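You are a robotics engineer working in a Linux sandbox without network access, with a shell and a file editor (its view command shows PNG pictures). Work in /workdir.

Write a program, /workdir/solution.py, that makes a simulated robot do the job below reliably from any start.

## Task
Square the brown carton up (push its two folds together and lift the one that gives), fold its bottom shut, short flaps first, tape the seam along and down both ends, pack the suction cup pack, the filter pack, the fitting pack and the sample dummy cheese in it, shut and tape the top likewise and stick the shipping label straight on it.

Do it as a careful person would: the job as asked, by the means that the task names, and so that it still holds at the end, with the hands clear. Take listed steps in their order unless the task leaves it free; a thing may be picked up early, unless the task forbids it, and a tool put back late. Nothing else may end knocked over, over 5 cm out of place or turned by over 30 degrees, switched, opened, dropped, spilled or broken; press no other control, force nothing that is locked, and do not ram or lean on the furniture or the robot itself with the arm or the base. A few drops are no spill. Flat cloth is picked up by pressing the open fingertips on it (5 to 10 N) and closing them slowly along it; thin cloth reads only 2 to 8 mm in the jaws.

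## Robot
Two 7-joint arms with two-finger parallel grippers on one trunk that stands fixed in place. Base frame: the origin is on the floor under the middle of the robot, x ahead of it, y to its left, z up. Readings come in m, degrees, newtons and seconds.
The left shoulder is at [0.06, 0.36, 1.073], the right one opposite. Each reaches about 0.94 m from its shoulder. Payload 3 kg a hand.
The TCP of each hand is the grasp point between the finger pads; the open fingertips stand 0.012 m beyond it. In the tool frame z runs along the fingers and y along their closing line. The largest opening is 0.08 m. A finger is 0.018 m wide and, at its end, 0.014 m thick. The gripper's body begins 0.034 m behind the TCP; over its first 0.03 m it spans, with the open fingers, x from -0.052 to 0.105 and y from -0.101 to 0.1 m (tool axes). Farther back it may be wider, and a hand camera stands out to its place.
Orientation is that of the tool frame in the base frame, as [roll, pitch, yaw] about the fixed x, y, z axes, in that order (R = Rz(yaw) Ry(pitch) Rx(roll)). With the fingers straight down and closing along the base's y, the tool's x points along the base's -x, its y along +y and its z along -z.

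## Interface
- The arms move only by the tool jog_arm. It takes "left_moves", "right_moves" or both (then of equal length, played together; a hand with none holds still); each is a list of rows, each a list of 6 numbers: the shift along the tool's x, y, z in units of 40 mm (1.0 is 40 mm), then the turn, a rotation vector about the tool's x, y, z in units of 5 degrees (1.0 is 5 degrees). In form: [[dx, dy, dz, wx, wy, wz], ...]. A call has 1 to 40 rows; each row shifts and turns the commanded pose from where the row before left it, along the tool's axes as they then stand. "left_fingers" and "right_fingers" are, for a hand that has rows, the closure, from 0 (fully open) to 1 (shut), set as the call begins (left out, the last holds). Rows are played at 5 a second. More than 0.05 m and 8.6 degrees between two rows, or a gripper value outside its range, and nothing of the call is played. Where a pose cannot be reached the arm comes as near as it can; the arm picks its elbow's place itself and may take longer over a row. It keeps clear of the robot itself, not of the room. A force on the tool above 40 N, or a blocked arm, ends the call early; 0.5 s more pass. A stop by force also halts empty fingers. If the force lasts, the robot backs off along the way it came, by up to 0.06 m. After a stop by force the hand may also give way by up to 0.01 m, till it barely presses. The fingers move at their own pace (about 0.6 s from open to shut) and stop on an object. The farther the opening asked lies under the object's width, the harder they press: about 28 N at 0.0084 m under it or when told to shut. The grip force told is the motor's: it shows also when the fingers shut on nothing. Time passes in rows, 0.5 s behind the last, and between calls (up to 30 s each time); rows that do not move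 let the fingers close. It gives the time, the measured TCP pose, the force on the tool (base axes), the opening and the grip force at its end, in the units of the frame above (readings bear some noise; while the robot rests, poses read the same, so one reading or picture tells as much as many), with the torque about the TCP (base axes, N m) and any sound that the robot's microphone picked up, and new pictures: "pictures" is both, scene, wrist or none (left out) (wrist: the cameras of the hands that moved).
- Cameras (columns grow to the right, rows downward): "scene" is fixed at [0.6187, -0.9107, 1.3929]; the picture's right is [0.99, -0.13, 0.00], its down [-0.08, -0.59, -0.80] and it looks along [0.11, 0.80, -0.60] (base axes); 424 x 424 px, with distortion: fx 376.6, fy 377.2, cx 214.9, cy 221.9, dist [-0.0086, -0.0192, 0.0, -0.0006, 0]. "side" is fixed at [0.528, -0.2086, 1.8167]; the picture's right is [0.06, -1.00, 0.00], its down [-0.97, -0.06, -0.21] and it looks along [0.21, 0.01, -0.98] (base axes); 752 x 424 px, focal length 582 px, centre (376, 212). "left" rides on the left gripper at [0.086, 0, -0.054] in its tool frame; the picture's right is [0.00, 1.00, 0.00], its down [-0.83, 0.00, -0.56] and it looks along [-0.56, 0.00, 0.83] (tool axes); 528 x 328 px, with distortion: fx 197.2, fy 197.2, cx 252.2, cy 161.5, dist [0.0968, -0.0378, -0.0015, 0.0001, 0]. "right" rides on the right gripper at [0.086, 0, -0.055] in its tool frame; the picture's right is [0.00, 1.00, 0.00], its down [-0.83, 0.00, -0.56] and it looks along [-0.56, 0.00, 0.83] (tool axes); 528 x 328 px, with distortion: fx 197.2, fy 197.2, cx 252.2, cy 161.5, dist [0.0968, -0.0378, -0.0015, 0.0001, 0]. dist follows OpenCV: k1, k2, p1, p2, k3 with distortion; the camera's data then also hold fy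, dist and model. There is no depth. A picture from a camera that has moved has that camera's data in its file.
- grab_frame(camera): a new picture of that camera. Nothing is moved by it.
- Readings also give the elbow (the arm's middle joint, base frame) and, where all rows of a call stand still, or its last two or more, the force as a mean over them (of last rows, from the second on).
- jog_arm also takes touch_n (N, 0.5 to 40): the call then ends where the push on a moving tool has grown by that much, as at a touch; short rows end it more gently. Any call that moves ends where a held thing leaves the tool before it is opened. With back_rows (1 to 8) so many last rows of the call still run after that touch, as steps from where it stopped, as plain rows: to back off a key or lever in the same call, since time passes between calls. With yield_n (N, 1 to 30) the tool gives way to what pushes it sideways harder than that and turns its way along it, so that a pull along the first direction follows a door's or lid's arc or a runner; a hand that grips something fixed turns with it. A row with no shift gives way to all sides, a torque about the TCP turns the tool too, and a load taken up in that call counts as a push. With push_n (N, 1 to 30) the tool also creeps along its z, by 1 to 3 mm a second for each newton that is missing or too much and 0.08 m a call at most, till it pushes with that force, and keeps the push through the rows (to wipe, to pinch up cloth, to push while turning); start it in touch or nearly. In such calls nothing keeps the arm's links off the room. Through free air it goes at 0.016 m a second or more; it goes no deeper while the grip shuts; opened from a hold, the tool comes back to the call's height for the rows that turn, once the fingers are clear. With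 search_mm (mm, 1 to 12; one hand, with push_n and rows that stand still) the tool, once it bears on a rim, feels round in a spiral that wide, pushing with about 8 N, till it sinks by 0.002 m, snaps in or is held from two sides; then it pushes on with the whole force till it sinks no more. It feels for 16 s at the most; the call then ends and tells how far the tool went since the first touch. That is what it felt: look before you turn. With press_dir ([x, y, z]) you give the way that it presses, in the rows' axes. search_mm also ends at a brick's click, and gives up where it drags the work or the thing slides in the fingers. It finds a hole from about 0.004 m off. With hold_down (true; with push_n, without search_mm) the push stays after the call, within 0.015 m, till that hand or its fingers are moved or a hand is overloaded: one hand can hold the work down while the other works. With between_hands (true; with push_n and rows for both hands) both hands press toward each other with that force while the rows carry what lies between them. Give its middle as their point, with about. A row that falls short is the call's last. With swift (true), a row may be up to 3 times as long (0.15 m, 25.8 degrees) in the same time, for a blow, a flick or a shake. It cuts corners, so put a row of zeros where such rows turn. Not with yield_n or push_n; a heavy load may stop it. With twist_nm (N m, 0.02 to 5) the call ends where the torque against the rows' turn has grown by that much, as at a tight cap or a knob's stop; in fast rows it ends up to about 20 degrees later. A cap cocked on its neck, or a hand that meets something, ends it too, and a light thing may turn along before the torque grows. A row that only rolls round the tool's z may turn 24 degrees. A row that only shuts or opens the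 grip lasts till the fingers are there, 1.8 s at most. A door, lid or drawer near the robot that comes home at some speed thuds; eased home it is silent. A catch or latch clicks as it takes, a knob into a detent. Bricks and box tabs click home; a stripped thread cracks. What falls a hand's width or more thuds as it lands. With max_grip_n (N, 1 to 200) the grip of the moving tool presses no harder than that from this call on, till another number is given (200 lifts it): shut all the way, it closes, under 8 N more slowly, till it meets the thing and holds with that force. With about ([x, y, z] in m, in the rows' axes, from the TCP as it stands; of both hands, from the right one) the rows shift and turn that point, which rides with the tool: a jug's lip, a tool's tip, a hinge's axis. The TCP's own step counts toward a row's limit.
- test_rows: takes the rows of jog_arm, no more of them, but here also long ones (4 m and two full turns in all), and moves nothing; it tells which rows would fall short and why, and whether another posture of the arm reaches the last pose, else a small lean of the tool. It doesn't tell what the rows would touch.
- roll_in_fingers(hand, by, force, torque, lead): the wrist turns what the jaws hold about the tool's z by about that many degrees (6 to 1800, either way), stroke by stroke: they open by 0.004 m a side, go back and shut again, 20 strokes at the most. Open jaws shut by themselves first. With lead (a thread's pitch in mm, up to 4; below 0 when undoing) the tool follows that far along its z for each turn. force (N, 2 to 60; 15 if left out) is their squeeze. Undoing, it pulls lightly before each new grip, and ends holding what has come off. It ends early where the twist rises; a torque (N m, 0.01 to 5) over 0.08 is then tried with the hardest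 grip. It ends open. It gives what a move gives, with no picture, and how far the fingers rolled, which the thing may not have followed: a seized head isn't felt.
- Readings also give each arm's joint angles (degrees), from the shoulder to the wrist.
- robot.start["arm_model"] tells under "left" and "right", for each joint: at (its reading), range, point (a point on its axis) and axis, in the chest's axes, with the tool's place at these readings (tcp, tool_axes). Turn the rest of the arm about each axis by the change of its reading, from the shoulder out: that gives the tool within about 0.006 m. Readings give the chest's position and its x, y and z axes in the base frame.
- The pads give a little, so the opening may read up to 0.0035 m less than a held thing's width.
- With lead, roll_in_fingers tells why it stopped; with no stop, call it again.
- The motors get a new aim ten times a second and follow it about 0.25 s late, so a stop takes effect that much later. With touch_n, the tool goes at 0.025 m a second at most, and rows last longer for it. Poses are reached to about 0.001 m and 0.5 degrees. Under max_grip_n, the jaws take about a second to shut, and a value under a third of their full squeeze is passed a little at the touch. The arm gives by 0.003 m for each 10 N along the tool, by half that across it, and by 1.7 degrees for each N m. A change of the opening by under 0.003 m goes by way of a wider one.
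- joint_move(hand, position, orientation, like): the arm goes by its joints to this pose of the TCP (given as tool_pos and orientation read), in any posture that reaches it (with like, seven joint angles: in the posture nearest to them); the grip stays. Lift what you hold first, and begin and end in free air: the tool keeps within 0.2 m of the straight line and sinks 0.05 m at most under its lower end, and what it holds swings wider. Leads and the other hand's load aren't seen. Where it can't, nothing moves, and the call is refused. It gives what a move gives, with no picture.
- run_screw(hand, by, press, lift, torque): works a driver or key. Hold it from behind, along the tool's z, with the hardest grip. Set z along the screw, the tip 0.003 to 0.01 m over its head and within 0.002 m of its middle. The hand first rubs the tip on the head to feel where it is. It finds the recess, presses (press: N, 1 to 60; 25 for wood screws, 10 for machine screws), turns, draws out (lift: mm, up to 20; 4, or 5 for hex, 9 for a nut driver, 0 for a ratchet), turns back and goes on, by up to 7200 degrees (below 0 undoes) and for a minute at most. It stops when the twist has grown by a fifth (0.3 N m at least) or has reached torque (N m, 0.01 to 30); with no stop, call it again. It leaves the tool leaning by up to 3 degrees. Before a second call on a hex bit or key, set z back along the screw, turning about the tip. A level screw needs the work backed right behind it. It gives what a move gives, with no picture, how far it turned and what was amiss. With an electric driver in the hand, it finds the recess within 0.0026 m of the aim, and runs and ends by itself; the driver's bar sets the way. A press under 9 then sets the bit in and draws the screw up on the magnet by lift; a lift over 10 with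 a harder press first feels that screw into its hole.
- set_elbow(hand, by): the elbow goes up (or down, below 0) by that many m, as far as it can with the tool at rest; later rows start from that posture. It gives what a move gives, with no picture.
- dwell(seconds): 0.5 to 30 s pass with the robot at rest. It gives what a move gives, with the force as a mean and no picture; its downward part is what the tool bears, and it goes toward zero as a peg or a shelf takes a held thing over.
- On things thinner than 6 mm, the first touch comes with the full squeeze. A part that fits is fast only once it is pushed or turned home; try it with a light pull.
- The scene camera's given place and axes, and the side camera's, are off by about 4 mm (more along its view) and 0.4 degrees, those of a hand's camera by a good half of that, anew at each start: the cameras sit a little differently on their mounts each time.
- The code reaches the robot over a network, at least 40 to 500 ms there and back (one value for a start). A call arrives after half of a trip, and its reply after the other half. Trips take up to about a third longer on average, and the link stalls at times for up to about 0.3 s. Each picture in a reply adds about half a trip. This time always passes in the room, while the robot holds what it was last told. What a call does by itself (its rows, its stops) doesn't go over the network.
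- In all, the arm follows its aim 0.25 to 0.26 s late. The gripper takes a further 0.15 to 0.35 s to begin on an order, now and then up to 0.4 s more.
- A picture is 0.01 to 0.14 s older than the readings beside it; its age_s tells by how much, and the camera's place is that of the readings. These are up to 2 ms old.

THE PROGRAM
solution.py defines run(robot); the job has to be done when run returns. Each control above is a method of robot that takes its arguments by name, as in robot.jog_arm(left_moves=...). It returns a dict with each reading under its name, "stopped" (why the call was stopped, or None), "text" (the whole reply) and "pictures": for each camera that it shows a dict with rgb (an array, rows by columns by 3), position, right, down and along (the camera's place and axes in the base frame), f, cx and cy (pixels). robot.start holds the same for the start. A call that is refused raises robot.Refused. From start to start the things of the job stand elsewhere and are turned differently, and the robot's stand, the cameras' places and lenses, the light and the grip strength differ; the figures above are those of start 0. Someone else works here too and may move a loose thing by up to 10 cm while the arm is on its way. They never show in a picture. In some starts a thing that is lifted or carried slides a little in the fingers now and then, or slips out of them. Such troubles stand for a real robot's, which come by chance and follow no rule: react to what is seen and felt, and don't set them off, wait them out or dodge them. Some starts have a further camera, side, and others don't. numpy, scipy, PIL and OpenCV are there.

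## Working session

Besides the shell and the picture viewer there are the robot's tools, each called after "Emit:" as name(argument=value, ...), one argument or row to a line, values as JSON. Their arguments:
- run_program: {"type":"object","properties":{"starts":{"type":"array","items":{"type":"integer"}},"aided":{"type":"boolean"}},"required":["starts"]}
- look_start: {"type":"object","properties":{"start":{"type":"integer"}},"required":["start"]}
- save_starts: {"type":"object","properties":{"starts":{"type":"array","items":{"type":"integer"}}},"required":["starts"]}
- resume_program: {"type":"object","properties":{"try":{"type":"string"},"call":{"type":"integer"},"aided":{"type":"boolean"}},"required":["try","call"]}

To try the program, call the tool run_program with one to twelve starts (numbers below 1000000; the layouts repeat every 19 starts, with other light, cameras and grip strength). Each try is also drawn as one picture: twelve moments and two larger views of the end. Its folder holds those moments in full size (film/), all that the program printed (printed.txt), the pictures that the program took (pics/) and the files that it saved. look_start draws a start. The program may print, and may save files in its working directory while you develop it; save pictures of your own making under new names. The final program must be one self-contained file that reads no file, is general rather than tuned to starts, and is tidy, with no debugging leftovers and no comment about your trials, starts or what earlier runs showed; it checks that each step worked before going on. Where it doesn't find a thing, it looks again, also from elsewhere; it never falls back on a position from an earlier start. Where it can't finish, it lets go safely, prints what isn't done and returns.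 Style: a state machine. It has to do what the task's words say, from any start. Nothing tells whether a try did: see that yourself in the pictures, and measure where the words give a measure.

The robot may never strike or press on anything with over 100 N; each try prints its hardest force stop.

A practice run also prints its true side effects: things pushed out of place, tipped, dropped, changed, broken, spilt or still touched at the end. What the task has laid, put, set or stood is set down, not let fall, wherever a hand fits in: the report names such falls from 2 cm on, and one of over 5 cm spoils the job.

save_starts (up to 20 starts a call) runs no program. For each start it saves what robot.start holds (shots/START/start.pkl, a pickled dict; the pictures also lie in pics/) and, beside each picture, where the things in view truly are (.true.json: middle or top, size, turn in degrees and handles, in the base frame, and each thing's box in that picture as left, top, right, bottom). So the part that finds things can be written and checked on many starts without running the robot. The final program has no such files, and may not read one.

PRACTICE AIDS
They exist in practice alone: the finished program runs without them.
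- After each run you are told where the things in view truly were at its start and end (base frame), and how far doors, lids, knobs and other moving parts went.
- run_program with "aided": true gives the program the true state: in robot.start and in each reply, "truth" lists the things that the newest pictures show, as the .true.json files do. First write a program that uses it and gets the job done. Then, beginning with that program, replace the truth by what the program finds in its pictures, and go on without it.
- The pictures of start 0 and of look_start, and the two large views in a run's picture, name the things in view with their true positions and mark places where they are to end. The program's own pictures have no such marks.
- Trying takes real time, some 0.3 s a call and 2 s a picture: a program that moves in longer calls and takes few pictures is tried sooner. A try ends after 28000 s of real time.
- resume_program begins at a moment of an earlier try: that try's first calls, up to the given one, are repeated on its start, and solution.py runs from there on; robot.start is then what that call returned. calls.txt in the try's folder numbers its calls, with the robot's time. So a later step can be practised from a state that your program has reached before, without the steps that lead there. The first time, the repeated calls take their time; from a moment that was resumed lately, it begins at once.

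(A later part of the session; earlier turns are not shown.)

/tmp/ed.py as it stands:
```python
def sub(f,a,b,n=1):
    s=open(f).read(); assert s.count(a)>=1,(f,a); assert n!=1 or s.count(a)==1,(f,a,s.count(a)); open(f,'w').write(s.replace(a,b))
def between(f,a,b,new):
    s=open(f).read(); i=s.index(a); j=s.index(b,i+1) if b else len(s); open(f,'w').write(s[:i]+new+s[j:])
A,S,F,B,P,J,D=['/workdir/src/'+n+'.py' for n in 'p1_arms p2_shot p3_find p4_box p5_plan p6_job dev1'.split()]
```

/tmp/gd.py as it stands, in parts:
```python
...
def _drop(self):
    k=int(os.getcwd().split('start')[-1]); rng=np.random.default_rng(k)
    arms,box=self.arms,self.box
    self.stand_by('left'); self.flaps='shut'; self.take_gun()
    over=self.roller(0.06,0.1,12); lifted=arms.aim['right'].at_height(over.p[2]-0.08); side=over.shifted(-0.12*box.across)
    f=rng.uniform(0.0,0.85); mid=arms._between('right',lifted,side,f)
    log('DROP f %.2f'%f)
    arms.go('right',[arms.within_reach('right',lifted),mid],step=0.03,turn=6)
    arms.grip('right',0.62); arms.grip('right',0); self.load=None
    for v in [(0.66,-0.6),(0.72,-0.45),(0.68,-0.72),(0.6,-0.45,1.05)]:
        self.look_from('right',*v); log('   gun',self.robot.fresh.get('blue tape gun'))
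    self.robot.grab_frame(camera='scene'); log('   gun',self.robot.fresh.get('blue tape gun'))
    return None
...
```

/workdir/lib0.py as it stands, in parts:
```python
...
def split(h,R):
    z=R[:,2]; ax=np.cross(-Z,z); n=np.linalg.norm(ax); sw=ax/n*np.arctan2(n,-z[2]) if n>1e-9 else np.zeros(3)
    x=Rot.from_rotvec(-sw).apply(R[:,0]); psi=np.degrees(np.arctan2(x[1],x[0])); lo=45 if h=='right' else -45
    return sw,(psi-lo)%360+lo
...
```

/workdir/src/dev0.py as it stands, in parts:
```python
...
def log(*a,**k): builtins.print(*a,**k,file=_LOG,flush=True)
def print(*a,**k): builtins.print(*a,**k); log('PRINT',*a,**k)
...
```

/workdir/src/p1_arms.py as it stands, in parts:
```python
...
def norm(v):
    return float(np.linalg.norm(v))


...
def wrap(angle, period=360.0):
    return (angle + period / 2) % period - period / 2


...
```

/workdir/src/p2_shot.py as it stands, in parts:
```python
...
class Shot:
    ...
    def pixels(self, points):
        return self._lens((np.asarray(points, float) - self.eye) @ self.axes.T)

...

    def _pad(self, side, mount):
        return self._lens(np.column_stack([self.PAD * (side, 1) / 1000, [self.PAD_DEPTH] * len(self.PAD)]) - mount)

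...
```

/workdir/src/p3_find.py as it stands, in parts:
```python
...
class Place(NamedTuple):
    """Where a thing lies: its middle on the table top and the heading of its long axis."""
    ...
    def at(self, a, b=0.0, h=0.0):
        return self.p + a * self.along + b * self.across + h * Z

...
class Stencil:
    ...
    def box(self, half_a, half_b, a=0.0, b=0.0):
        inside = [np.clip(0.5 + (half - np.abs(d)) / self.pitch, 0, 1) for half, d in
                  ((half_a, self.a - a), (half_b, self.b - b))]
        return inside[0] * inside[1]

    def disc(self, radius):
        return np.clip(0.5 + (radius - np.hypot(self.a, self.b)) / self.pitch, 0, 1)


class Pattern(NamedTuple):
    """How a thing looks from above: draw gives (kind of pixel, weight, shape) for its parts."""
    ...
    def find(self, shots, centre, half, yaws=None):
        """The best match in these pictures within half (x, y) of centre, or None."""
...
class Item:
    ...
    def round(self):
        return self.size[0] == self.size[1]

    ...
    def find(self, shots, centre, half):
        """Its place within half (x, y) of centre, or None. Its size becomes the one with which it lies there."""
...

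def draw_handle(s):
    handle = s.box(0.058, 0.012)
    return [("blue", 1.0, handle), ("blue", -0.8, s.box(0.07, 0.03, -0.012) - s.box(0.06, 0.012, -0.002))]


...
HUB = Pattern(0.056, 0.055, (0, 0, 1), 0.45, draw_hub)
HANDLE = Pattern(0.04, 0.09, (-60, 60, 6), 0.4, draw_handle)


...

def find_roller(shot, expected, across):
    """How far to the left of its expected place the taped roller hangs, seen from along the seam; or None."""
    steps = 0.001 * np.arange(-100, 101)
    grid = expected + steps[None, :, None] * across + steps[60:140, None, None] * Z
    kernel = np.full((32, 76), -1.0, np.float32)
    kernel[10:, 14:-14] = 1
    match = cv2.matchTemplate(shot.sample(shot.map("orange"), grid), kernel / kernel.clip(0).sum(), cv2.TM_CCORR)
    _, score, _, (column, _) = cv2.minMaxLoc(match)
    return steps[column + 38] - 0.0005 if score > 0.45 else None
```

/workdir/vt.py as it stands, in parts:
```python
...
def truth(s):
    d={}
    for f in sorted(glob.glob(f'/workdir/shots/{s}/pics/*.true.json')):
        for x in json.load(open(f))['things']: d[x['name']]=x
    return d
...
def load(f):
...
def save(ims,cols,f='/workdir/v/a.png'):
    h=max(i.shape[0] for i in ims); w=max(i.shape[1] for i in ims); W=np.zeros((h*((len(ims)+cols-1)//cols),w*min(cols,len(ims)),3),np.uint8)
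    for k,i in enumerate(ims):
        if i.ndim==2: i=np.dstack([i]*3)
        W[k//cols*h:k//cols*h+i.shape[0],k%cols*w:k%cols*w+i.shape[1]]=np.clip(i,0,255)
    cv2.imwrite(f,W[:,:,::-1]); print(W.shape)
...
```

```bash
cd /workdir && cat src/p5_plan.py | sed -n 140,330p
```

```text
        def cost(box):
            points = np.vstack([footprint(box, (-0.11, 0.11), (-0.15, 0.15)),
                                footprint(box, (-0.12, 0.08), (0.15, 0.2)),
                                footprint(box, (-0.11, 0.11), (-0.2, -0.15)),
                                footprint(box, (0.11, 0.17), (-0.06, 0.08))]) + 0.03 * Z
            return self.crowding(points, 0.015) + 400 * (2 * (box.p[0] - 0.695) ** 2 + (box.p[1] + 0.21) ** 2)
        near = max(0.68, self.edge + 0.1)
        return min((Place(np.array([x, y, self.table]), 0.0) for x in near + np.arange(0, 0.031, 0.005)
                    for y in np.arange(-0.25, -0.169, 0.005)), key=cost)

    def squaring_spot(self):
        """Where the flat carton is to lie so that each hand can get at one of its folds."""
        def cost(sheet):
            points = np.vstack([footprint(sheet, *self.SHEET),
                                footprint(sheet, (-0.23, -0.18), (-0.1, 0.1)) + 0.045 * Z,
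                                footprint(sheet, (-0.31, -0.23), (-0.025, 0.025)) + 0.045 * Z,
                                footprint(sheet, (0.18, 0.225), (-0.05, 0.05)),
                                footprint(sheet, (0.18, 0.275), (-0.1, 0.1)) + 0.035 * Z])
            slack = self.arms.slack("left", pointing(sheet.at(-0.175), sheet.along, 90))
            return (self.crowding(points, 0.012) + 1e5 * max(0.012 - slack, 0) ** 2
                    + 200 * (2 * (sheet.p[0] - 0.66) ** 2 + (sheet.p[1] + 0.28) ** 2))
        near = max(0.635, self.edge + 0.055)
        return min((Place(np.array([x, y, self.table]), -90.0) for x in near + np.arange(0, 0.061, 0.01)
                    for y in np.arange(-0.36, -0.199, 0.01)), key=cost)

    def slide_route(self, goal):
        """Places through which the flat carton slides to goal without brushing anything."""
        def route(aside, turned):
            via = Place((self.carton.p + goal.p) / 2 + aside, self.carton.yaw + turned * (goal.yaw - self.carton.yaw))
            return [Place(a.p + f * (b.p - a.p), a.yaw + f * (b.yaw - a.yaw))
                    for a, b in ((self.carton, via), (via, goal)) for f in np.linspace(0.2, 1, 5)]

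        def cost(places):
            length = sum(norm(b.p - a.p) for a, b in zip([self.carton] + places, places))
            over_edge = sum(max(self.edge + 0.05 - place.p[0], 0) for place in places)
            swept = sum(self.crowding(footprint(place, *self.SHEET, 0.015), 0.012) for place in places)
            return swept + 200 * over_edge + 10 * length + abs(places[4].yaw - (self.carton.yaw + goal.yaw) / 2) / 200
        shifts = np.arange(-0.06, 0.061, 0.03)
        return min((route(x * X + y * Y, turned) for x in shifts for y in shifts for turned in (0, 0.5, 1)), key=cost)

    def work_zone(self, box, sheet):
        """The part of the table that squaring, standing up and shutting the carton need."""
        tall = self.table + 1
        return [block(box, (-0.2, 0.2), (-0.2, 0.165), tall),
                block(sheet, (-0.195, 0.2), (-0.135, 0.135), tall),
                block(sheet, (-0.225, 0.0), (-0.065, 0.065), tall),
                block(sheet, (-0.2, 0.0), (-0.3, -0.1), tall)]

    def _ranked(self, options, solids):
        """The grips that fit out of these (cost, grip), best first."""
        ranked = []
        for hand, opening in sorted({(grip.hand, grip.opening) for _, grip in options}):
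            group = [(cost, grip) for cost, grip in options if (grip.hand, grip.opening) == (hand, opening)]
            poses = stack([grip.pose for _, grip in group])
            rooms, margins = self.room(hand, poses, opening, solids), self.arms.roll_margin(hand, poses)
            ranked += [(cost - 1500 * min(room, 0.012) - 0.05 * min(margin, 90), grip)
                       for (cost, grip), room, margin in zip(group, rooms, margins) if room > 0]
        return [grip for _, grip in sorted(ranked, key=lambda pair: pair[0])]

    def pinches(self, item, solids):
        """Ways for either hand to pinch an item where it lies."""
        place, options = self.items[item], []
        if item.on_end:
            return []
        for turn in range(0, 360, 20) if item.round else (0, 180) if item.size[0] > 0.065 else (0, 180, 90, 270):
            lengthwise = not item.round and turn % 180 == 90
            way = heading(place.yaw + turn)
            for lean in (0, 10, -10, 18, -18, -26, -34, -42):
                for depth in (0.02, 0.013):
                    for aside in (0,) if item.round or lengthwise else (0, 0.012, -0.012):
                        pose = pointing(place.at(0, 0, item.size[2] - depth) + aside * way, way, 90 - lean)
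                        cost = abs(lean) + 25 * lengthwise + 600 * abs(aside) - 800 * depth
                        options += [(cost, Grip(hand, pose, item.size[0 if lengthwise else 1])) for hand in HANDS]
        return self._ranked(options, self.loose(item) + solids)

    def presses(self, item, solids):
        """Ways for either hand to set a corner of its fingertips on the middle of an item's top."""
        top, options = self.items[item].at(0, 0, item.size[2]), []
        for lean, toward in [(0, 0)] + [(lean, toward) for lean in (12, 22, 32) for toward in range(0, 360, 30)]:
            for spin in range(0, 360, 30):
                R = rot(heading(toward), lean) @ frame(-Z, heading(spin))
                corner = np.array([*(-np.clip(10 * R[2, :2], -1, 1) * (0.009, 0.016)), TIP])
                options += [(lean, Grip(hand, Pose(top - R @ corner, R), 0.0)) for hand in HANDS]
        return self._ranked(options, self.loose(item) + solids)

    def _packing_poses(self, item, spots, yaws):
        """For each place of an item the upright poses that pinch it across, as packing needs them."""
        turns = np.arange(0, 360, 30) if item.round else np.array([0, 180])
        ways = np.radians(np.asarray(yaws, float)[:, None] + turns)
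        ways = np.stack([np.cos(ways), np.sin(ways), 0 * ways], axis=-1)
        points = np.asarray(spots)[:, None] - item.aside * ways + (item.size[2] - item.depth + TIP) * Z
        R = np.stack([-ways, np.cross(Z, ways), 0 * ways - Z], axis=-1)
        return Pose(points.reshape(-1, 3), R.reshape(-1, 3, 3))

    def packing_grip(self, item, box):
        place = self.items[item]
        if item.on_end:
            return None
        options = [(0, Grip("right", Pose(p, R), item.size[1]))
                   for p, R in zip(*self._packing_poses(item, [place.p], [place.yaw]))]
        return next(iter(self._ranked(options, self.loose(item) + self.open_box(box))), None)

    def _free_places(self, item, keep_off, turns):
        """Middles and turns with which the item would lie on the table, clear of all else; and its room there."""
        place = self.items[item]
        spots = level_grid((0.72, 0.12, self.table), (0.18, 0.24), 0.012).reshape(-1, 3)
        spots = spots[self._lookup(self.inset, spots) > item.half[1]]
        found = []
        for turn in turns:
            rims = spots[:, None] + footprint(Place(0 * X, place.yaw + turn), *item.spans, 0.025)
            room = np.minimum(self.gap(rims, self.fixed() + self.loose(item)), self._lookup(self.inset, rims))
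            free = np.minimum(room - 0.014, np.min([solid.gap(rims) for solid in keep_off], axis=0)).min(axis=1) > 0
            found.append((spots[free], np.full(free.sum(), turn), room.min(axis=1)[free]))
        return [np.concatenate(part) for part in zip(*found)]

    def carry(self, item, box, keep_off, solids, to_pack):
        """A pinch and a new place for an item: near, and if need be or can be ready for packing."""
        place, others = self.items[item], self.loose(item)
        spots, turns, rooms = self._free_places(item, keep_off, range(-82, 83, 15))
        if not len(spots):
            return None
        poses = self._packing_poses(item, spots, place.yaw + turns)
        opening = Grip("right", None, item.size[1]).opening
        ready = np.minimum(self.room("right", poses, opening, others + self.open_box(box)) - 0.004,
                           self.arms.slack("right", poses.up(0.09)) - 0.006).reshape(len(spots), -1).max(axis=1)
        costs = (np.linalg.norm(spots - place.p, axis=1) + np.abs(turns) / 3000 - 4 * np.minimum(rooms, 0.04)
                 + np.where(ready > 0, -10 * np.minimum(ready, 0.015), 0.4 + 2 * np.maximum(0.08 - spots[:, 1], 0)))
        order = [i for i in np.argsort(costs) if ready[i] > 0 or not to_pack]
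        spins = Rotation.from_rotvec(np.radians(turns)[:, None] * Z).as_matrix()
        grips = self.pinches(item, solids)
        for part in (order[:300], order[300:2500]):
            for grip in [g for hand in HANDS for g in [g for g in grips if g.hand == hand][:24:4]] if part else []:
                ends = Pose(spots[part] + spins[part] @ (grip.pose.p - place.p), spins[part] @ grip.pose.R)
                fits = self.room(grip.hand, ends, grip.opening, others + solids) > 0
                if fits.any():
                    best = part[fits.argmax()]
                    return grip, Place(spots[best], place.yaw + turns[best])
        return None

    def low_way(self, item, grip, goal, solids):
        """Whether an item can be carried straight to goal, just above the other items."""
        old, others = self.items[item], self.loose(item) + solids
        turn = wrap(goal.yaw - old.yaw, 180)
        places = [Place(old.p + f * (goal.p - old.p), old.yaw + f * turn) for f in np.linspace(0, 1, 12)]
        poses = stack([grip.moved(old, place).pose.up(LIFT) for place in places])
        under = np.vstack([footprint(place, *item.spans) for place in places]) + LIFT * Z
        clear = self.gap(under, self.fixed() + others).min() > 0.008
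        return clear and self.room(grip.hand, poses, grip.opening, others).min() > 0

    def slide(self, item, keep_off, solids, anyhow=True):
        """A press and a new place for an item that no pinch can take away: one where a pinch can, or else roomier."""
        place, others = self.items[item], self.fixed() + self.loose(item) + keep_off
        rim = footprint(place, *item.spans, 0.012)
        least = min(self.gap(rim, others).min() - 0.002, 0.008)
        options = []
        for step in [length * heading(k) for length in (0.05, 0.08, 0.11, 0.14) for k in range(0, 360, 15)]:
            clear = all(self.gap(rim + f * step, others).min() > least for f in np.linspace(0.125, 1, 8))
            if clear and self._lookup(self.inset, rim + step).min() > 0.02:
                room = min(self.gap(rim + step + 0.05 * Z, others).min(), self.gap(rim + step, others).min() + 0.03)
                after = self.supposing({**self.items, item: Place(place.p + step, place.yaw)})
                freed = bool(after.pinches(item, solids))
                if freed or anyhow:
                    options.append((norm(place.p + step - (0.68, 0.1, self.table)) - 2 * min(room, 0.08) - freed, step))
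        grips = self.presses(item, solids)[:40]
        for _, step in sorted(options, key=lambda option: option[0]):
            for grip in grips:
                way = stack([grip.pose.shifted(f * step) for f in (0.33, 0.67, 1)])
                if self.room(grip.hand, way, grip.opening, self.loose(item) + solids).min() > 0:
                    return grip, Place(place.p + step, place.yaw)
        return None

    def label_grip(self, hand):
        """The pose that pinches the label's overhanging edge from the front."""
        way = self.label.along
        return Pose(self.label.at(-0.054, 0, 0.084), frame(way * cos(38) - Z * sin(38), SIDE[hand] * self.label.across))

    def label_plan(self, box, spare):
        """The hand that fetches the label, and where the shut carton must stand so that both hands get at it."""
        for shift in np.arange(0, 0.34, 0.02):
            moved = Place(box.p + shift * Y, box.yaw)
            solid = block(moved, (-0.11, 0.11), (-0.08, 0.08), box.p[2] + 0.003)
            for hand in HANDS:
                pose, presser = self.label_grip(hand), OTHER[hand]
                way = stack([pose, pose.shifted(-0.04 * self.label.along), pose.up(0.06)])
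                if (self.arms.slack(hand, way).min() > 0.003 and solid.gap(hand_points(way, 0.04)).min() > 0.008
                        and self.arms.slack(presser, on_label(moved, presser, 0.042, 0.025)) > spare):
                    return hand, moved
        raise Setback("no hand can get at the label")
```

```bash
cd /workdir && python3 - <<'EOF'
import glob,re
n=0;tot=0
for d in sorted(glob.glob('runs/0[45]*_start*')):
    try: L=open(d+'/log.txt').read().split('\n')
    except: continue
    if '/054' in d and False: continue
    st='';t0=None
    for i,l in enumerate(L):
        if l.startswith('STATE'): st=l.split()[1]
        if 'held thing left' in l and l.startswith('PRINT'):
            p=L[i-1]
            print(d[5:],st,p[:75],re.findall(r'heard[^S]*',p),re.findall(r'row \d+',l))
EOF
```

```text
051_start46 pack_top # 188 pick:1260 t=500 R[0.691 0.065 0.839] F[0 1 -1] w0.0001 q[37 55 -5 68  [] ['row 4']
051_start46 pack_top # 238 pick:1260 t=620 R[0.585 0.038 0.828] F[-0 0 -1] w0.0000 q[19 40 20 10 [] ['row 5']
051_start50 pack_top # 223 travel:1100 t=569 R[0.733 -0.041 0.981] F[1 -2 -1] w0.0003 q[36 42 -1 ['heard: thud '] ['row 8']
051_start57 pack_top # 190 travel:1100 t=506 R[0.680 -0.006 0.979] F[-1 0 0] w0.0000 q[34 34 -5  ['heard: thud '] ['row 12']
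052_start60 pack_top # 199 travel:1111 t=579 L[0.599 0.217 0.959] F[1 1 -3] w0.0000 q[2 10 13 12 ['heard: thud '] ['row 9']
052_start72 aim_gun # 98 aim_gun:1570 t=292 R[0.729 -0.575 1.145] F[-1 1 0] w0.0000 q[-30 15 12 ['heard: thud '] ['row 10']
053_start71 pack_top # 224 pick:1345 t=575 L[0.654 0.182 0.820] F[-0 0 -1] w0.0002 q[0 35 17 111 [] ['row 4']
053_start71 pack_top # 237 pick:1345 t=606 L[0.653 0.183 0.819] F[0 -0 -0] w0.0000 q[-0 35 17 11 [] ['row 4']
053_start74 take_gun # 84 take_gun:1627 t=252 R[0.760 -0.558 0.910] F[-0 0 0] w0.0000 q[-40 39 2 [] ['row 17']
053_start77 take_gun # 110 take_gun:1627 t=291 R[0.753 -0.662 0.909] F[1 0 1] w0.0000 q[-26 38 2 [] ['row 17']
053_start77 aim_gun # 122 aim_gun:1654 t=316 R[0.697 -0.696 1.091] F[2 0 3] w0.0000 q[-35 20 7  [] ['row 8']
053_start79 return_gun # 158 return_gun:1754 t=402 R[0.691 -0.489 1.116] F[-0 -1 1] w0.0000 q[-26  ['heard: thud '] ['row 19']
053_start82 return_gun # 146 return_gun:1754 t=377 R[0.675 -0.455 1.166] F[2 -1 -1] w0.0001 q[-30  ['heard: thud, thud '] ['row 15']
053_start84 pack_top # 246 pick:1345 t=652 L[0.777 0.195 0.819] F[-0 0 0] w0.0002 q[7 52 8 78 -9 [] ['row 4']
053_start85 pack_top # 155 pick:1345 t=405 L[0.606 0.221 0.827] F[1 1 0] w0.0000 q[-14 29 27 124 [] ['row 4']
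054_start90 clear_room # 17 pick:1345 t=41 L[0.666 -0.035 0.832] F[-0.4 -0.2 0.7] w0.0000 g31 q[18 [] ['row 4']
055_start102 take_gun # 96 take_gun:1639 t=282 R[0.694 -0.608 0.875] F[-0.5 0.0 -0.2] w0.0000 g19 [] ['row 12']
055_start102 take_gun # 107 take_gun:1639 t=304 R[0.672 -0.623 0.878] F[0.0 0.2 0.9] w0.0002 g20  [] ['row 14']
055_start91 aim_gun_top # 270 aim_gun:1684 t=810 R[0.717 -0.461 0.927] F[0.5 2.0 1.5] w0.0001 g16 q [] ['row 7']
055_start93 take_gun # 82 take_gun:1639 t=253 R[0.759 -0.560 0.837] F[-1.1 -1.1 0.1] w0.0000 g29 [] ['row 8']
055_start93 tape_far_half # 108 tape_far_half:1735 t=309 R[0.799 -0.220 1.139] F[-0.6 0.4 -0.2] w0.00 ['heard: snap, thud '] ['row 9']
055_start96 pack_top # 255 travel:1196 t=649 R[0.671 0.056 0.982] F[2.0 -2.8 0.0] w0.0001 g30 q[ [] ['row 7']
055_start97 aim_gun # 84 aim_gun:1684 t=246 R[0.671 -0.479 0.922] F[0.7 1.5 0.3] w0.0000 g16 q[ [] ['row 7']
055_start97 return_gun_top # 357 return_gun:1792 t=897 R[0.682 -0.614 0.859] F[-0.1 -0.4 0.2] w0.0001  [] ['row 1']
055_start98 aim_gun_top # 292 aim_gun:1684 t=819 R[0.674 -0.583 0.903] F[0.3 1.3 1.0] w0.0000 g33 q [] ['row 8']
055_start99 pack_top # 185 travel:1196 t=531 R[0.708 -0.007 0.980] F[1.8 -1.9 0.3] w0.0000 g22 q ['heard: thud '] ['row 10']
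055_start99 pack_top # 225 shift_item:1386 t=638 L[0.648 0.156 0.795] F[1.2 -0.7 -0.3] w0.0000 g [] ['row 7']
```

```bash
cd /workdir && cat /tmp/gd.py; rm -f v/a.png; python3 - <<'EOF'
exec(open('/workdir/vt.py').read())
ims=[]
for d in sorted(glob.glob('runs/054_start*'))+['runs/053_start79','runs/053_start82','runs/052_start72','runs/053_start77']:
    fs=sorted(glob.glob(d+'/shot_*right.pkl'))
    got=None
    for f in fs[::-1][:8]:
        p=pickle.load(open(f,'rb'))
        if 'blue tape gun' in p['truth']: got=f; break
    if not got: print(d,'unseen'); continue
    S=load(got); t=S.truth['blue tape gun']; print(d,got[-20:],t['centre'],t['yaw'],t.get('tilt'),t.get('handles'))
    im=np.ascontiguousarray(S.rgb[::-1,::-1].astype(np.uint8)); cv2.putText(im,d[5:],(2,14),0,.5,(255,0,0),1); ims.append(cv2.resize(im,None,fx=.75,fy=.75))
save(ims,4)
EOF
```

```text
# ---- gun drop pictures (practice only)
import os
def _drop(self):
    k=int(os.getcwd().split('start')[-1]); rng=np.random.default_rng(k)
    arms,box=self.arms,self.box
    self.stand_by('left'); self.flaps='shut'; self.take_gun()
    over=self.roller(0.06,0.1,12); lifted=arms.aim['right'].at_height(over.p[2]-0.08); side=over.shifted(-0.12*box.across)
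    f=rng.uniform(0.0,0.85); mid=arms._between('right',lifted,side,f)
    log('DROP f %.2f'%f)
    arms.go('right',[arms.within_reach('right',lifted),mid],step=0.03,turn=6)
    arms.grip('right',0.62); arms.grip('right',0); self.load=None
    for v in [(0.66,-0.6),(0.72,-0.45),(0.68,-0.72),(0.6,-0.45,1.05)]:
        self.look_from('right',*v); log('   gun',self.robot.fresh.get('blue tape gun'))
    self.robot.grab_frame(camera='scene'); log('   gun',self.robot.fresh.get('blue tape gun'))
    return None
_drop.__name__='turn_over'; Job.turn_over=_drop
Job.RETRIES['check_tape']=('turn_over',2,HANDS); Job.RETRIES['turn_over']=(None,0,HANDS)
runs/054_start61 1/shot_176_right.pkl [0.619, -0.53, 0.769] 8.0 0 [[0.529, -0.561, 0.769]]
runs/054_start71 1/shot_188_right.pkl [0.723, -0.54, 0.769] -23.0 0 [[0.63, -0.52, 0.769]]
runs/054_start73 3/shot_203_right.pkl [0.601, -0.459, 0.769] -55.0 0 [[0.533, -0.392, 0.769]]
runs/054_start74 4/shot_151_right.pkl [0.815, -0.509, 0.769] 30.0 0 [[0.743, -0.571, 0.769]]
runs/054_start77 7/shot_182_right.pkl [0.825, -0.661, 0.769] -13.0 0 [[0.73, -0.657, 0.769]]
runs/054_start79 9/shot_202_right.pkl [0.875, -0.292, 0.767] -116.0 176 [[0.931, -0.215, 0.761]]
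runs/054_start82 2/shot_179_right.pkl [0.802, -0.739, 0.769] 2.0 0 [[0.709, -0.759, 0.769]]
runs/054_start85 5/shot_172_right.pkl [0.692, -0.517, 0.769] -19.0 0 [[0.598, -0.502, 0.769]]
runs/054_start87 7/shot_200_right.pkl [0.774, -0.615, 0.769] -12.0 0 [[0.679, -0.613, 0.769]]
runs/054_start88 8/shot_200_right.pkl [0.793, -0.631, 0.769] 13.0 0 [[0.706, -0.669, 0.769]]
runs/054_start89 9/shot_175_right.pkl [0.956, -0.275, 0.793] -80.0 127 [[0.951, -0.182, 0.777]]
runs/054_start90 0/shot_194_right.pkl [0.825, -0.282, 0.767] 22.0 176 [[0.732, -0.3, 0.761]]
runs/053_start79 9/shot_188_right.pkl [0.844, -0.34, 0.789] -129.0 90 [[0.902, -0.267, 0.772]]
runs/053_start82 2/shot_176_right.pkl [0.77, -0.582, 0.767] 141.0 176 [[0.832, -0.655, 0.761]]
runs/052_start72 2/shot_306_right.pkl [0.797, -0.564, 0.769] -1.0 0 [[0.703, -0.58, 0.769]]
runs/053_start77 7/shot_287_right.pkl [0.825, -0.662, 0.769] -14.0 0 [[0.73, -0.657, 0.769]]
(984, 1584, 3)
```

View /workdir/v/a.png

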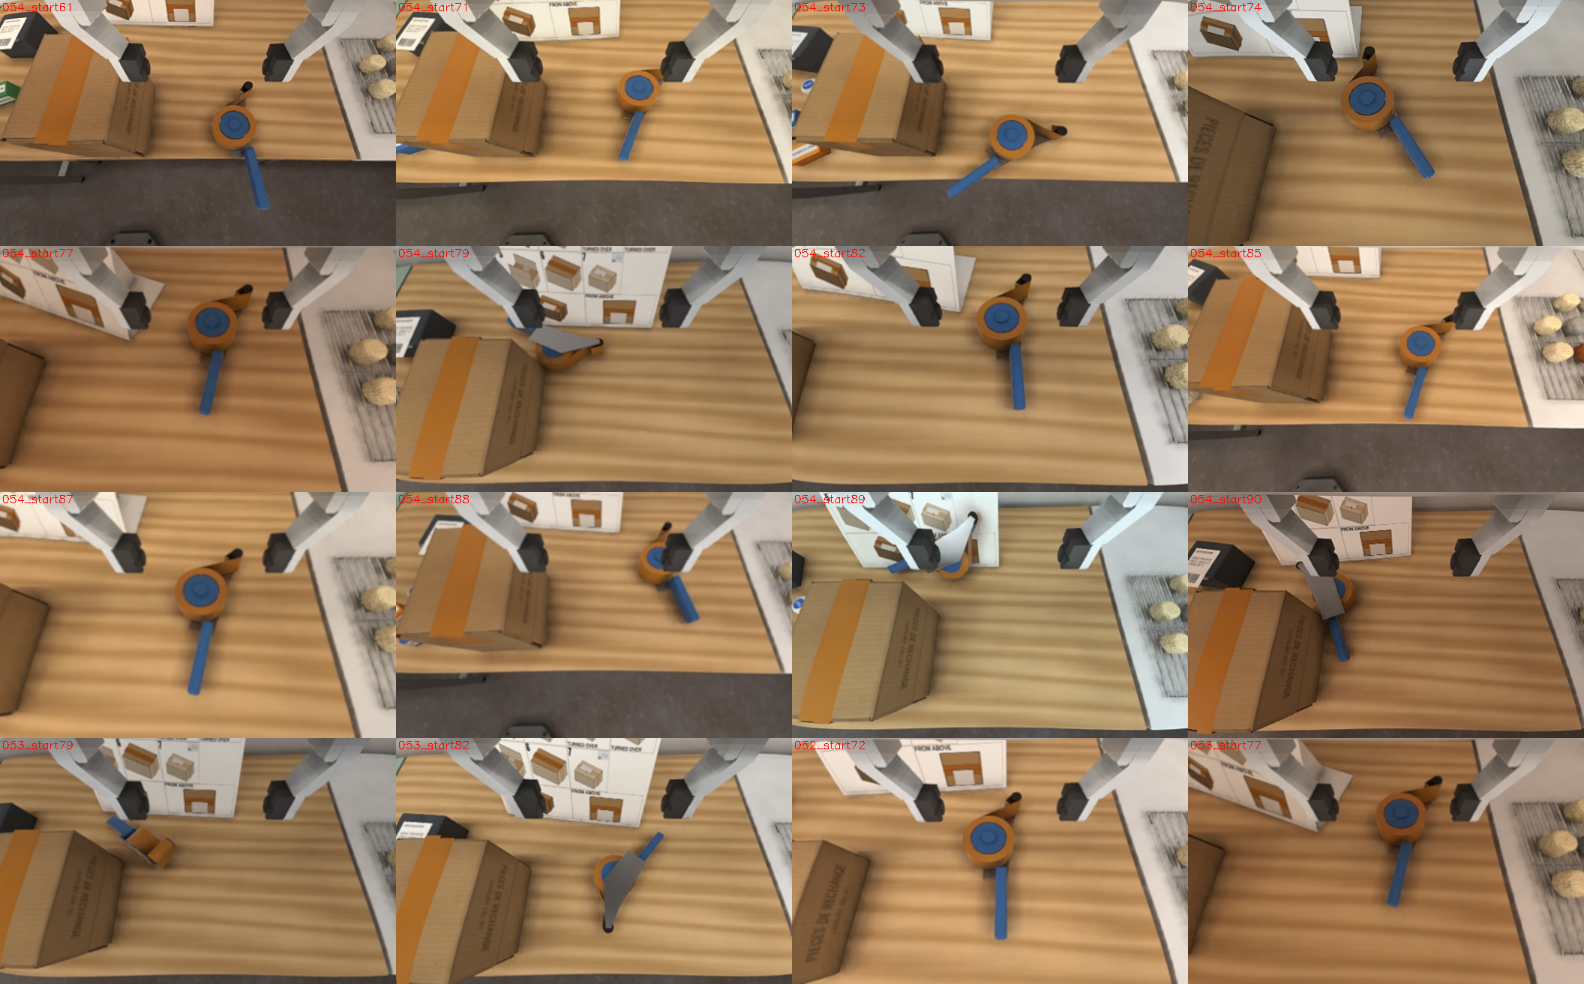

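```bash
cd /workdir
cat > /tmp/e.py <<'EOF'
exec(open('/tmp/ed.py').read())
sub(S,'''    def _pad(self, side, mount):''','''    def hide(self, corners):
        """Blanks out the convex thing that has these corners."""
        cv2.fillConvexPoly(self.seen, cv2.convexHull(np.round(self.pixels(corners)).astype(np.int32)), 0)
        self._maps = {}

    def _pad(self, side, mount):''')
sub(F,'''def draw_handle(s):''','''def draw_head(s):
    return [("orange", 1.0, s.disc(0.058)), ("blue", 0.7, s.disc(0.045))]


def draw_handle(s):''')
sub(F,'''HANDLE = Pattern(0.04, 0.09, (-60, 60, 6), 0.4, draw_handle)
''','''HEAD = Pattern(0.045, 0.06, (0, 0, 1), 0.25, draw_head)
HANDLE = Pattern(0.04, 0.09, (-60, 60, 6), 0.4, draw_handle)
''')
sub(F,'''def find_roller(''','''def find_fallen_gun(shots, centre, half):
    """The gun however it lies: its head's middle, its handle (or None) and 1 or -1 for its hub being up or down."""
    head = HEAD.find(shots, centre, half)
    if head is None:
        return None
    hub = HUB.find(shots, head.p, (0.03, 0.03))
    head, handle = hub or head, HANDLE._replace(height=0.036).find(shots, head.p, (0.16, 0.16), (0, 354, 6))
    if handle and 0.08 < norm(head.p - handle.p) < 0.17:
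        handle = Place(handle.p, handle.yaw + 180 * ((head.p - handle.p) @ handle.along < 0))
    else:
        handle = None
    return head.p, handle, 1 if hub else -1


def find_roller(''')
EOF
python3 - < /tmp/e.py
cat > /tmp/x3.py <<'EOF'
exec(open('/workdir/vt.py').read())
import time
for d in ['runs/054_start%d'%k for k in (61,73,79,89,90,88,74)]+['runs/053_start79','runs/053_start82']:
    fs=sorted(glob.glob(d+'/shot_*right.pkl'))[-4:]
    for f in fs:
        S=load(f); t=S.truth.get('blue tape gun'); box=Place(*S.extra['box'])
        S.hide([box.at(a,b,h) for a in(-.112,.112) for b in(-.082,.082) for h in (.006,.74-box.p[2])])
        t0=time.time(); c=np.array([.76,-.42,.74]); r=find_fallen_gun([S],c,(.22,.38)); h=HEAD._replace(least=0).find([S],c,(.22,.38))
        print(f[5:-10],'%.2f'%h.score,r and (r[0][:2],r[1] and (r[1].p[:2],round(wrap(r[1].yaw)),round(r[1].score,2)),r[2]),'| true',t and (t['centre'][:2],t['handles'][0][:2],t['yaw'],t['tilt']),'%.1fs'%(time.time()-t0))
EOF
python3 - < /tmp/x3.py
```

```text
054_start61/shot_170 0.80 (array([ 0.654, -0.515]), (array([ 0.531, -0.56 ]), 9, 0.0), 1) | true ([0.619, -0.53], [0.529, -0.561], 8.0, 0) 0.4s
054_start61/shot_172 0.78 (array([ 0.655, -0.514]), (array([ 0.583, -0.55 ]), 12, 0.0), 1) | true ([0.619, -0.53], [0.529, -0.561], 8.0, 0) 0.3s
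054_start61/shot_174 0.86 (array([ 0.654, -0.516]), (array([ 0.532, -0.561]), 9, 0.0), 1) | true ([0.619, -0.53], [0.529, -0.561], 8.0, 0) 0.3s
054_start61/shot_176 0.81 (array([ 0.653, -0.513]), (array([ 0.539, -0.558]), 9, 0.0), 1) | true ([0.619, -0.53], [0.529, -0.561], 8.0, 0) 0.3s
054_start73/shot_197 0.81 (array([ 0.629, -0.485]), (array([ 0.532, -0.391]), -56, 0.0), 1) | true ([0.601, -0.459], [0.533, -0.392], -55.0, 0) 0.3s
054_start73/shot_199 0.81 (array([ 0.63 , -0.483]), (array([ 0.543, -0.406]), -55, 0.0), 1) | true ([0.601, -0.459], [0.533, -0.392], -55.0, 0) 0.3s
054_start73/shot_201 0.87 (array([ 0.629, -0.486]), (array([ 0.535, -0.397]), -56, 0.0), 1) | true ([0.601, -0.459], [0.533, -0.392], -55.0, 0) 0.4s
054_start73/shot_203 0.81 (array([ 0.628, -0.483]), (array([ 0.538, -0.399]), -55, 0.0), 1) | true ([0.601, -0.459], [0.533, -0.392], -55.0, 0) 0.3s
054_start79/shot_200 0.36 (array([ 0.824, -0.336]), (array([ 0.932, -0.208]), -114, 0.0), -1) | true None 0.3s
054_start79/shot_202 0.37 (array([ 0.834, -0.338]), None, -1) | true ([0.875, -0.292], [0.931, -0.215], -116.0, 176) 0.3s
054_start79/shot_204 0.51 (array([ 0.819, -0.391]), None, -1) | true None 0.3s
054_start79/shot_206 0.50 (array([ 0.821, -0.353]), None, -1) | true None 0.3s
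054_start89/shot_173 0.24 None | true None 0.1s
054_start89/shot_175 0.26 (array([ 0.946, -0.339]), None, -1) | true ([0.956, -0.275], [0.951, -0.182], -80.0, 127) 0.3s
054_start89/shot_177 0.37 (array([ 0.92 , -0.325]), (array([ 0.947, -0.171]), -54, 0.0), -1) | true None 0.3s
054_start89/shot_179 0.32 (array([ 0.941, -0.332]), None, -1) | true None 0.3s
054_start90/shot_192 0.26 (array([ 0.843, -0.306]), None, -1) | true None 0.3s
054_start90/shot_194 0.28 (array([ 0.856, -0.318]), (array([ 0.716, -0.31 ]), 21, 0.0), -1) | true ([0.825, -0.282], [0.732, -0.3], 22.0, 176) 0.3s
054_start90/shot_196 0.55 (array([ 0.844, -0.317]), None, -1) | true None 0.3s
054_start90/shot_198 0.24 None | true None 0.1s
054_start88/shot_194 0.71 (array([ 0.824, -0.614]), (array([ 0.717, -0.667]), 14, 0.0), 1) | true ([0.793, -0.631], [0.706, -0.669], 13.0, 0) 0.3s
054_start88/shot_196 0.76 (array([ 0.824, -0.611]), (array([ 0.715, -0.666]), 13, 0.0), 1) | true ([0.793, -0.631], [0.706, -0.669], 13.0, 0) 0.3s
054_start88/shot_198 0.70 (array([ 0.824, -0.617]), (array([ 0.718, -0.667]), 13, 0.0), 1) | true ([0.793, -0.631], [0.706, -0.669], 13.0, 0) 0.3s
054_start88/shot_200 0.33 (array([ 0.811, -0.59 ]), (array([ 0.704, -0.669]), 13, 0.0), -1) | true ([0.793, -0.631], [0.706, -0.669], 13.0, 0) 0.3s
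054_start74/shot_160 0.26 (array([ 0.972, -0.14 ]), None, -1) | true None 0.3s
054_start74/shot_162 0.37 (array([ 0.94 , -0.349]), None, -1) | true None 0.3s
054_start74/shot_164 0.59 (array([ 0.919, -0.31 ]), None, -1) | true None 0.3s
054_start74/shot_166 0.51 (array([ 0.929, -0.342]), None, -1) | true None 0.3s
053_start79/shot_184 0.63 (array([ 0.839, -0.314]), None, -1) | true None 0.3s
053_start79/shot_186 0.25 None | true None 0.1s
053_start79/shot_188 0.55 (array([ 0.828, -0.371]), None, -1) | true ([0.844, -0.34], [0.902, -0.267], -129.0, 90) 0.3s
053_start79/shot_190 0.60 (array([ 0.828, -0.345]), None, -1) | true None 0.3s
053_start82/shot_172 0.24 None | true ([0.77, -0.582], [0.832, -0.655], 141.0, 176) 0.1s
053_start82/shot_174 0.21 None | true None 0.2s
053_start82/shot_176 0.25 None | true ([0.77, -0.582], [0.832, -0.655], 141.0, 176) 0.1s
053_start82/shot_178 0.24 None | true None 0.1s
```

```bash
cd /workdir && cat > /tmp/e.py <<'EOF'
exec(open('/tmp/ed.py').read())
sub(F,'''    return [("orange", 1.0, s.disc(0.058)), ("blue", 0.7, s.disc(0.045))]''','''    return [("orange", 1.0, s.disc(0.058))]''')
sub(F,"HEAD = Pattern(0.045, 0.06, (0, 0, 1), 0.25, draw_head)","HEAD = Pattern(0.045, 0.06, (0, 0, 1), 0.12, draw_head)")
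between(F,'def find_fallen_gun(','def find_roller(','''def find_fallen_gun(shots, centre, half):
    """The middle of the gun's handle, heading for its head, and 1 if its hub is up or else -1; or None."""
    handle = HANDLE._replace(height=0.036).find(shots, centre, half, (0, 354, 6))
    heads = [HEAD.find(shots, handle.at(a), (0.035, 0.035)) for a in (0.135, -0.135)] if handle else []
    head = max(filter(None, heads), key=lambda place: place.score, default=None)
    if head is None:
        return None
    gun = Place(handle.p, handle.yaw + 180 * ((head.p - handle.p) @ handle.along < 0))
    hub = HUB.find(shots, gun.at(0.13, 0.027), (0.035, 0.035))
    return (Place(gun.at((hub.p - gun.p) @ gun.along - 0.128), gun.yaw), 1) if hub else (gun, -1)


''')
EOF
python3 - < /tmp/e.py
cat > /tmp/x3.py <<'EOF'
exec(open('/workdir/vt.py').read())
import time
for d in ['runs/054_start%d'%k for k in (61,73,79,89,90,88,74)]+['runs/053_start79','runs/053_start82']:
    fs=sorted(glob.glob(d+'/shot_*right.pkl'))[-4:]
    for f in fs:
        S=load(f); t=S.truth.get('blue tape gun'); box=Place(*S.extra['box'])
        S.hide([box.at(a,b,h) for a in(-.112,.112) for b in(-.082,.082) for h in (.006,.74-box.p[2])])
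        t0=time.time(); c=np.array([.76,-.42,.74]); r=find_fallen_gun([S],c,(.26,.4)); h=HANDLE._replace(least=0,height=.036).find([S],c,(.26,.4),(0,354,6))
        print(f[5:-10],'%.2f'%h.score,r and (r[0].p[:2],round(wrap(r[0].yaw)),r[1]),'| true',t and (t['handles'][0][:2],t['yaw'],t['tilt']),'%.1fs'%(time.time()-t0))
EOF
python3 - < /tmp/x3.py
```

```text
054_start61/shot_170 0.91 (array([ 0.532, -0.56 ]), 9, 1) | true ([0.529, -0.561], 8.0, 0) 0.6s
054_start61/shot_172 0.65 (array([ 0.54 , -0.559]), 12, 1) | true ([0.529, -0.561], 8.0, 0) 0.6s
054_start61/shot_174 0.88 (array([ 0.531, -0.562]), 10, 1) | true ([0.529, -0.561], 8.0, 0) 0.6s
054_start61/shot_176 0.92 (array([ 0.531, -0.559]), 9, 1) | true ([0.529, -0.561], 8.0, 0) 0.5s
054_start73/shot_197 0.87 (array([ 0.534, -0.394]), -56, 1) | true ([0.533, -0.392], -55.0, 0) 0.5s
054_start73/shot_199 0.66 (array([ 0.535, -0.394]), -55, 1) | true ([0.533, -0.392], -55.0, 0) 0.5s
054_start73/shot_201 0.92 (array([ 0.534, -0.396]), -56, 1) | true ([0.533, -0.392], -55.0, 0) 0.6s
054_start73/shot_203 0.85 (array([ 0.534, -0.393]), -55, 1) | true ([0.533, -0.392], -55.0, 0) 0.4s
054_start79/shot_200 0.49 (array([ 0.932, -0.208]), -114, -1) | true None 0.4s
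054_start79/shot_202 0.29 None | true ([0.931, -0.215], -116.0, 176) 0.5s
054_start79/shot_204 0.40 (array([ 0.928, -0.22 ]), -116, -1) | true None 0.6s
054_start79/shot_206 0.16 None | true None 0.5s
054_start89/shot_173 0.53 None | true None 0.5s
054_start89/shot_175 0.30 None | true ([0.951, -0.182], -80.0, 127) 0.5s
054_start89/shot_177 0.44 None | true None 0.6s
054_start89/shot_179 0.39 None | true None 0.5s
054_start90/shot_192 0.37 None | true None 0.5s
054_start90/shot_194 0.51 (array([ 0.716, -0.31 ]), 21, -1) | true ([0.732, -0.3], 22.0, 176) 0.5s
054_start90/shot_196 0.41 (array([ 0.886, -0.276]), -155, -1) | true None 0.6s
054_start90/shot_198 0.46 (array([ 0.713, -0.309]), 22, -1) | true None 0.5s
054_start88/shot_194 0.81 (array([ 0.706, -0.67 ]), 14, 1) | true ([0.706, -0.669], 13.0, 0) 0.6s
054_start88/shot_196 0.87 (array([ 0.706, -0.668]), 13, 1) | true ([0.706, -0.669], 13.0, 0) 0.6s
054_start88/shot_198 0.76 (array([ 0.706, -0.67 ]), 13, 1) | true ([0.706, -0.669], 13.0, 0) 0.6s
054_start88/shot_200 0.82 (array([ 0.704, -0.669]), 13, -1) | true ([0.706, -0.669], 13.0, 0) 0.5s
054_start74/shot_160 0.66 None | true None 0.5s
054_start74/shot_162 0.18 None | true None 0.5s
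054_start74/shot_164 0.60 (array([ 0.985, -0.128]), -100, -1) | true None 0.6s
054_start74/shot_166 0.22 None | true None 0.6s
053_start79/shot_184 0.03 None | true None 0.6s
053_start79/shot_186 0.26 None | true None 0.4s
053_start79/shot_188 0.20 None | true ([0.902, -0.267], -129.0, 90) 0.5s
053_start79/shot_190 0.16 None | true None 0.6s
053_start82/shot_172 0.78 (array([ 0.827, -0.658]), 141, -1) | true ([0.832, -0.655], 141.0, 176) 0.6s
053_start82/shot_174 0.64 (array([ 0.832, -0.658]), 140, -1) | true None 0.6s
053_start82/shot_176 0.60 (array([ 0.834, -0.657]), 141, -1) | true ([0.832, -0.655], 141.0, 176) 0.7s
053_start82/shot_178 0.76 (array([ 0.829, -0.659]), 140, -1) | true None 0.5s
```

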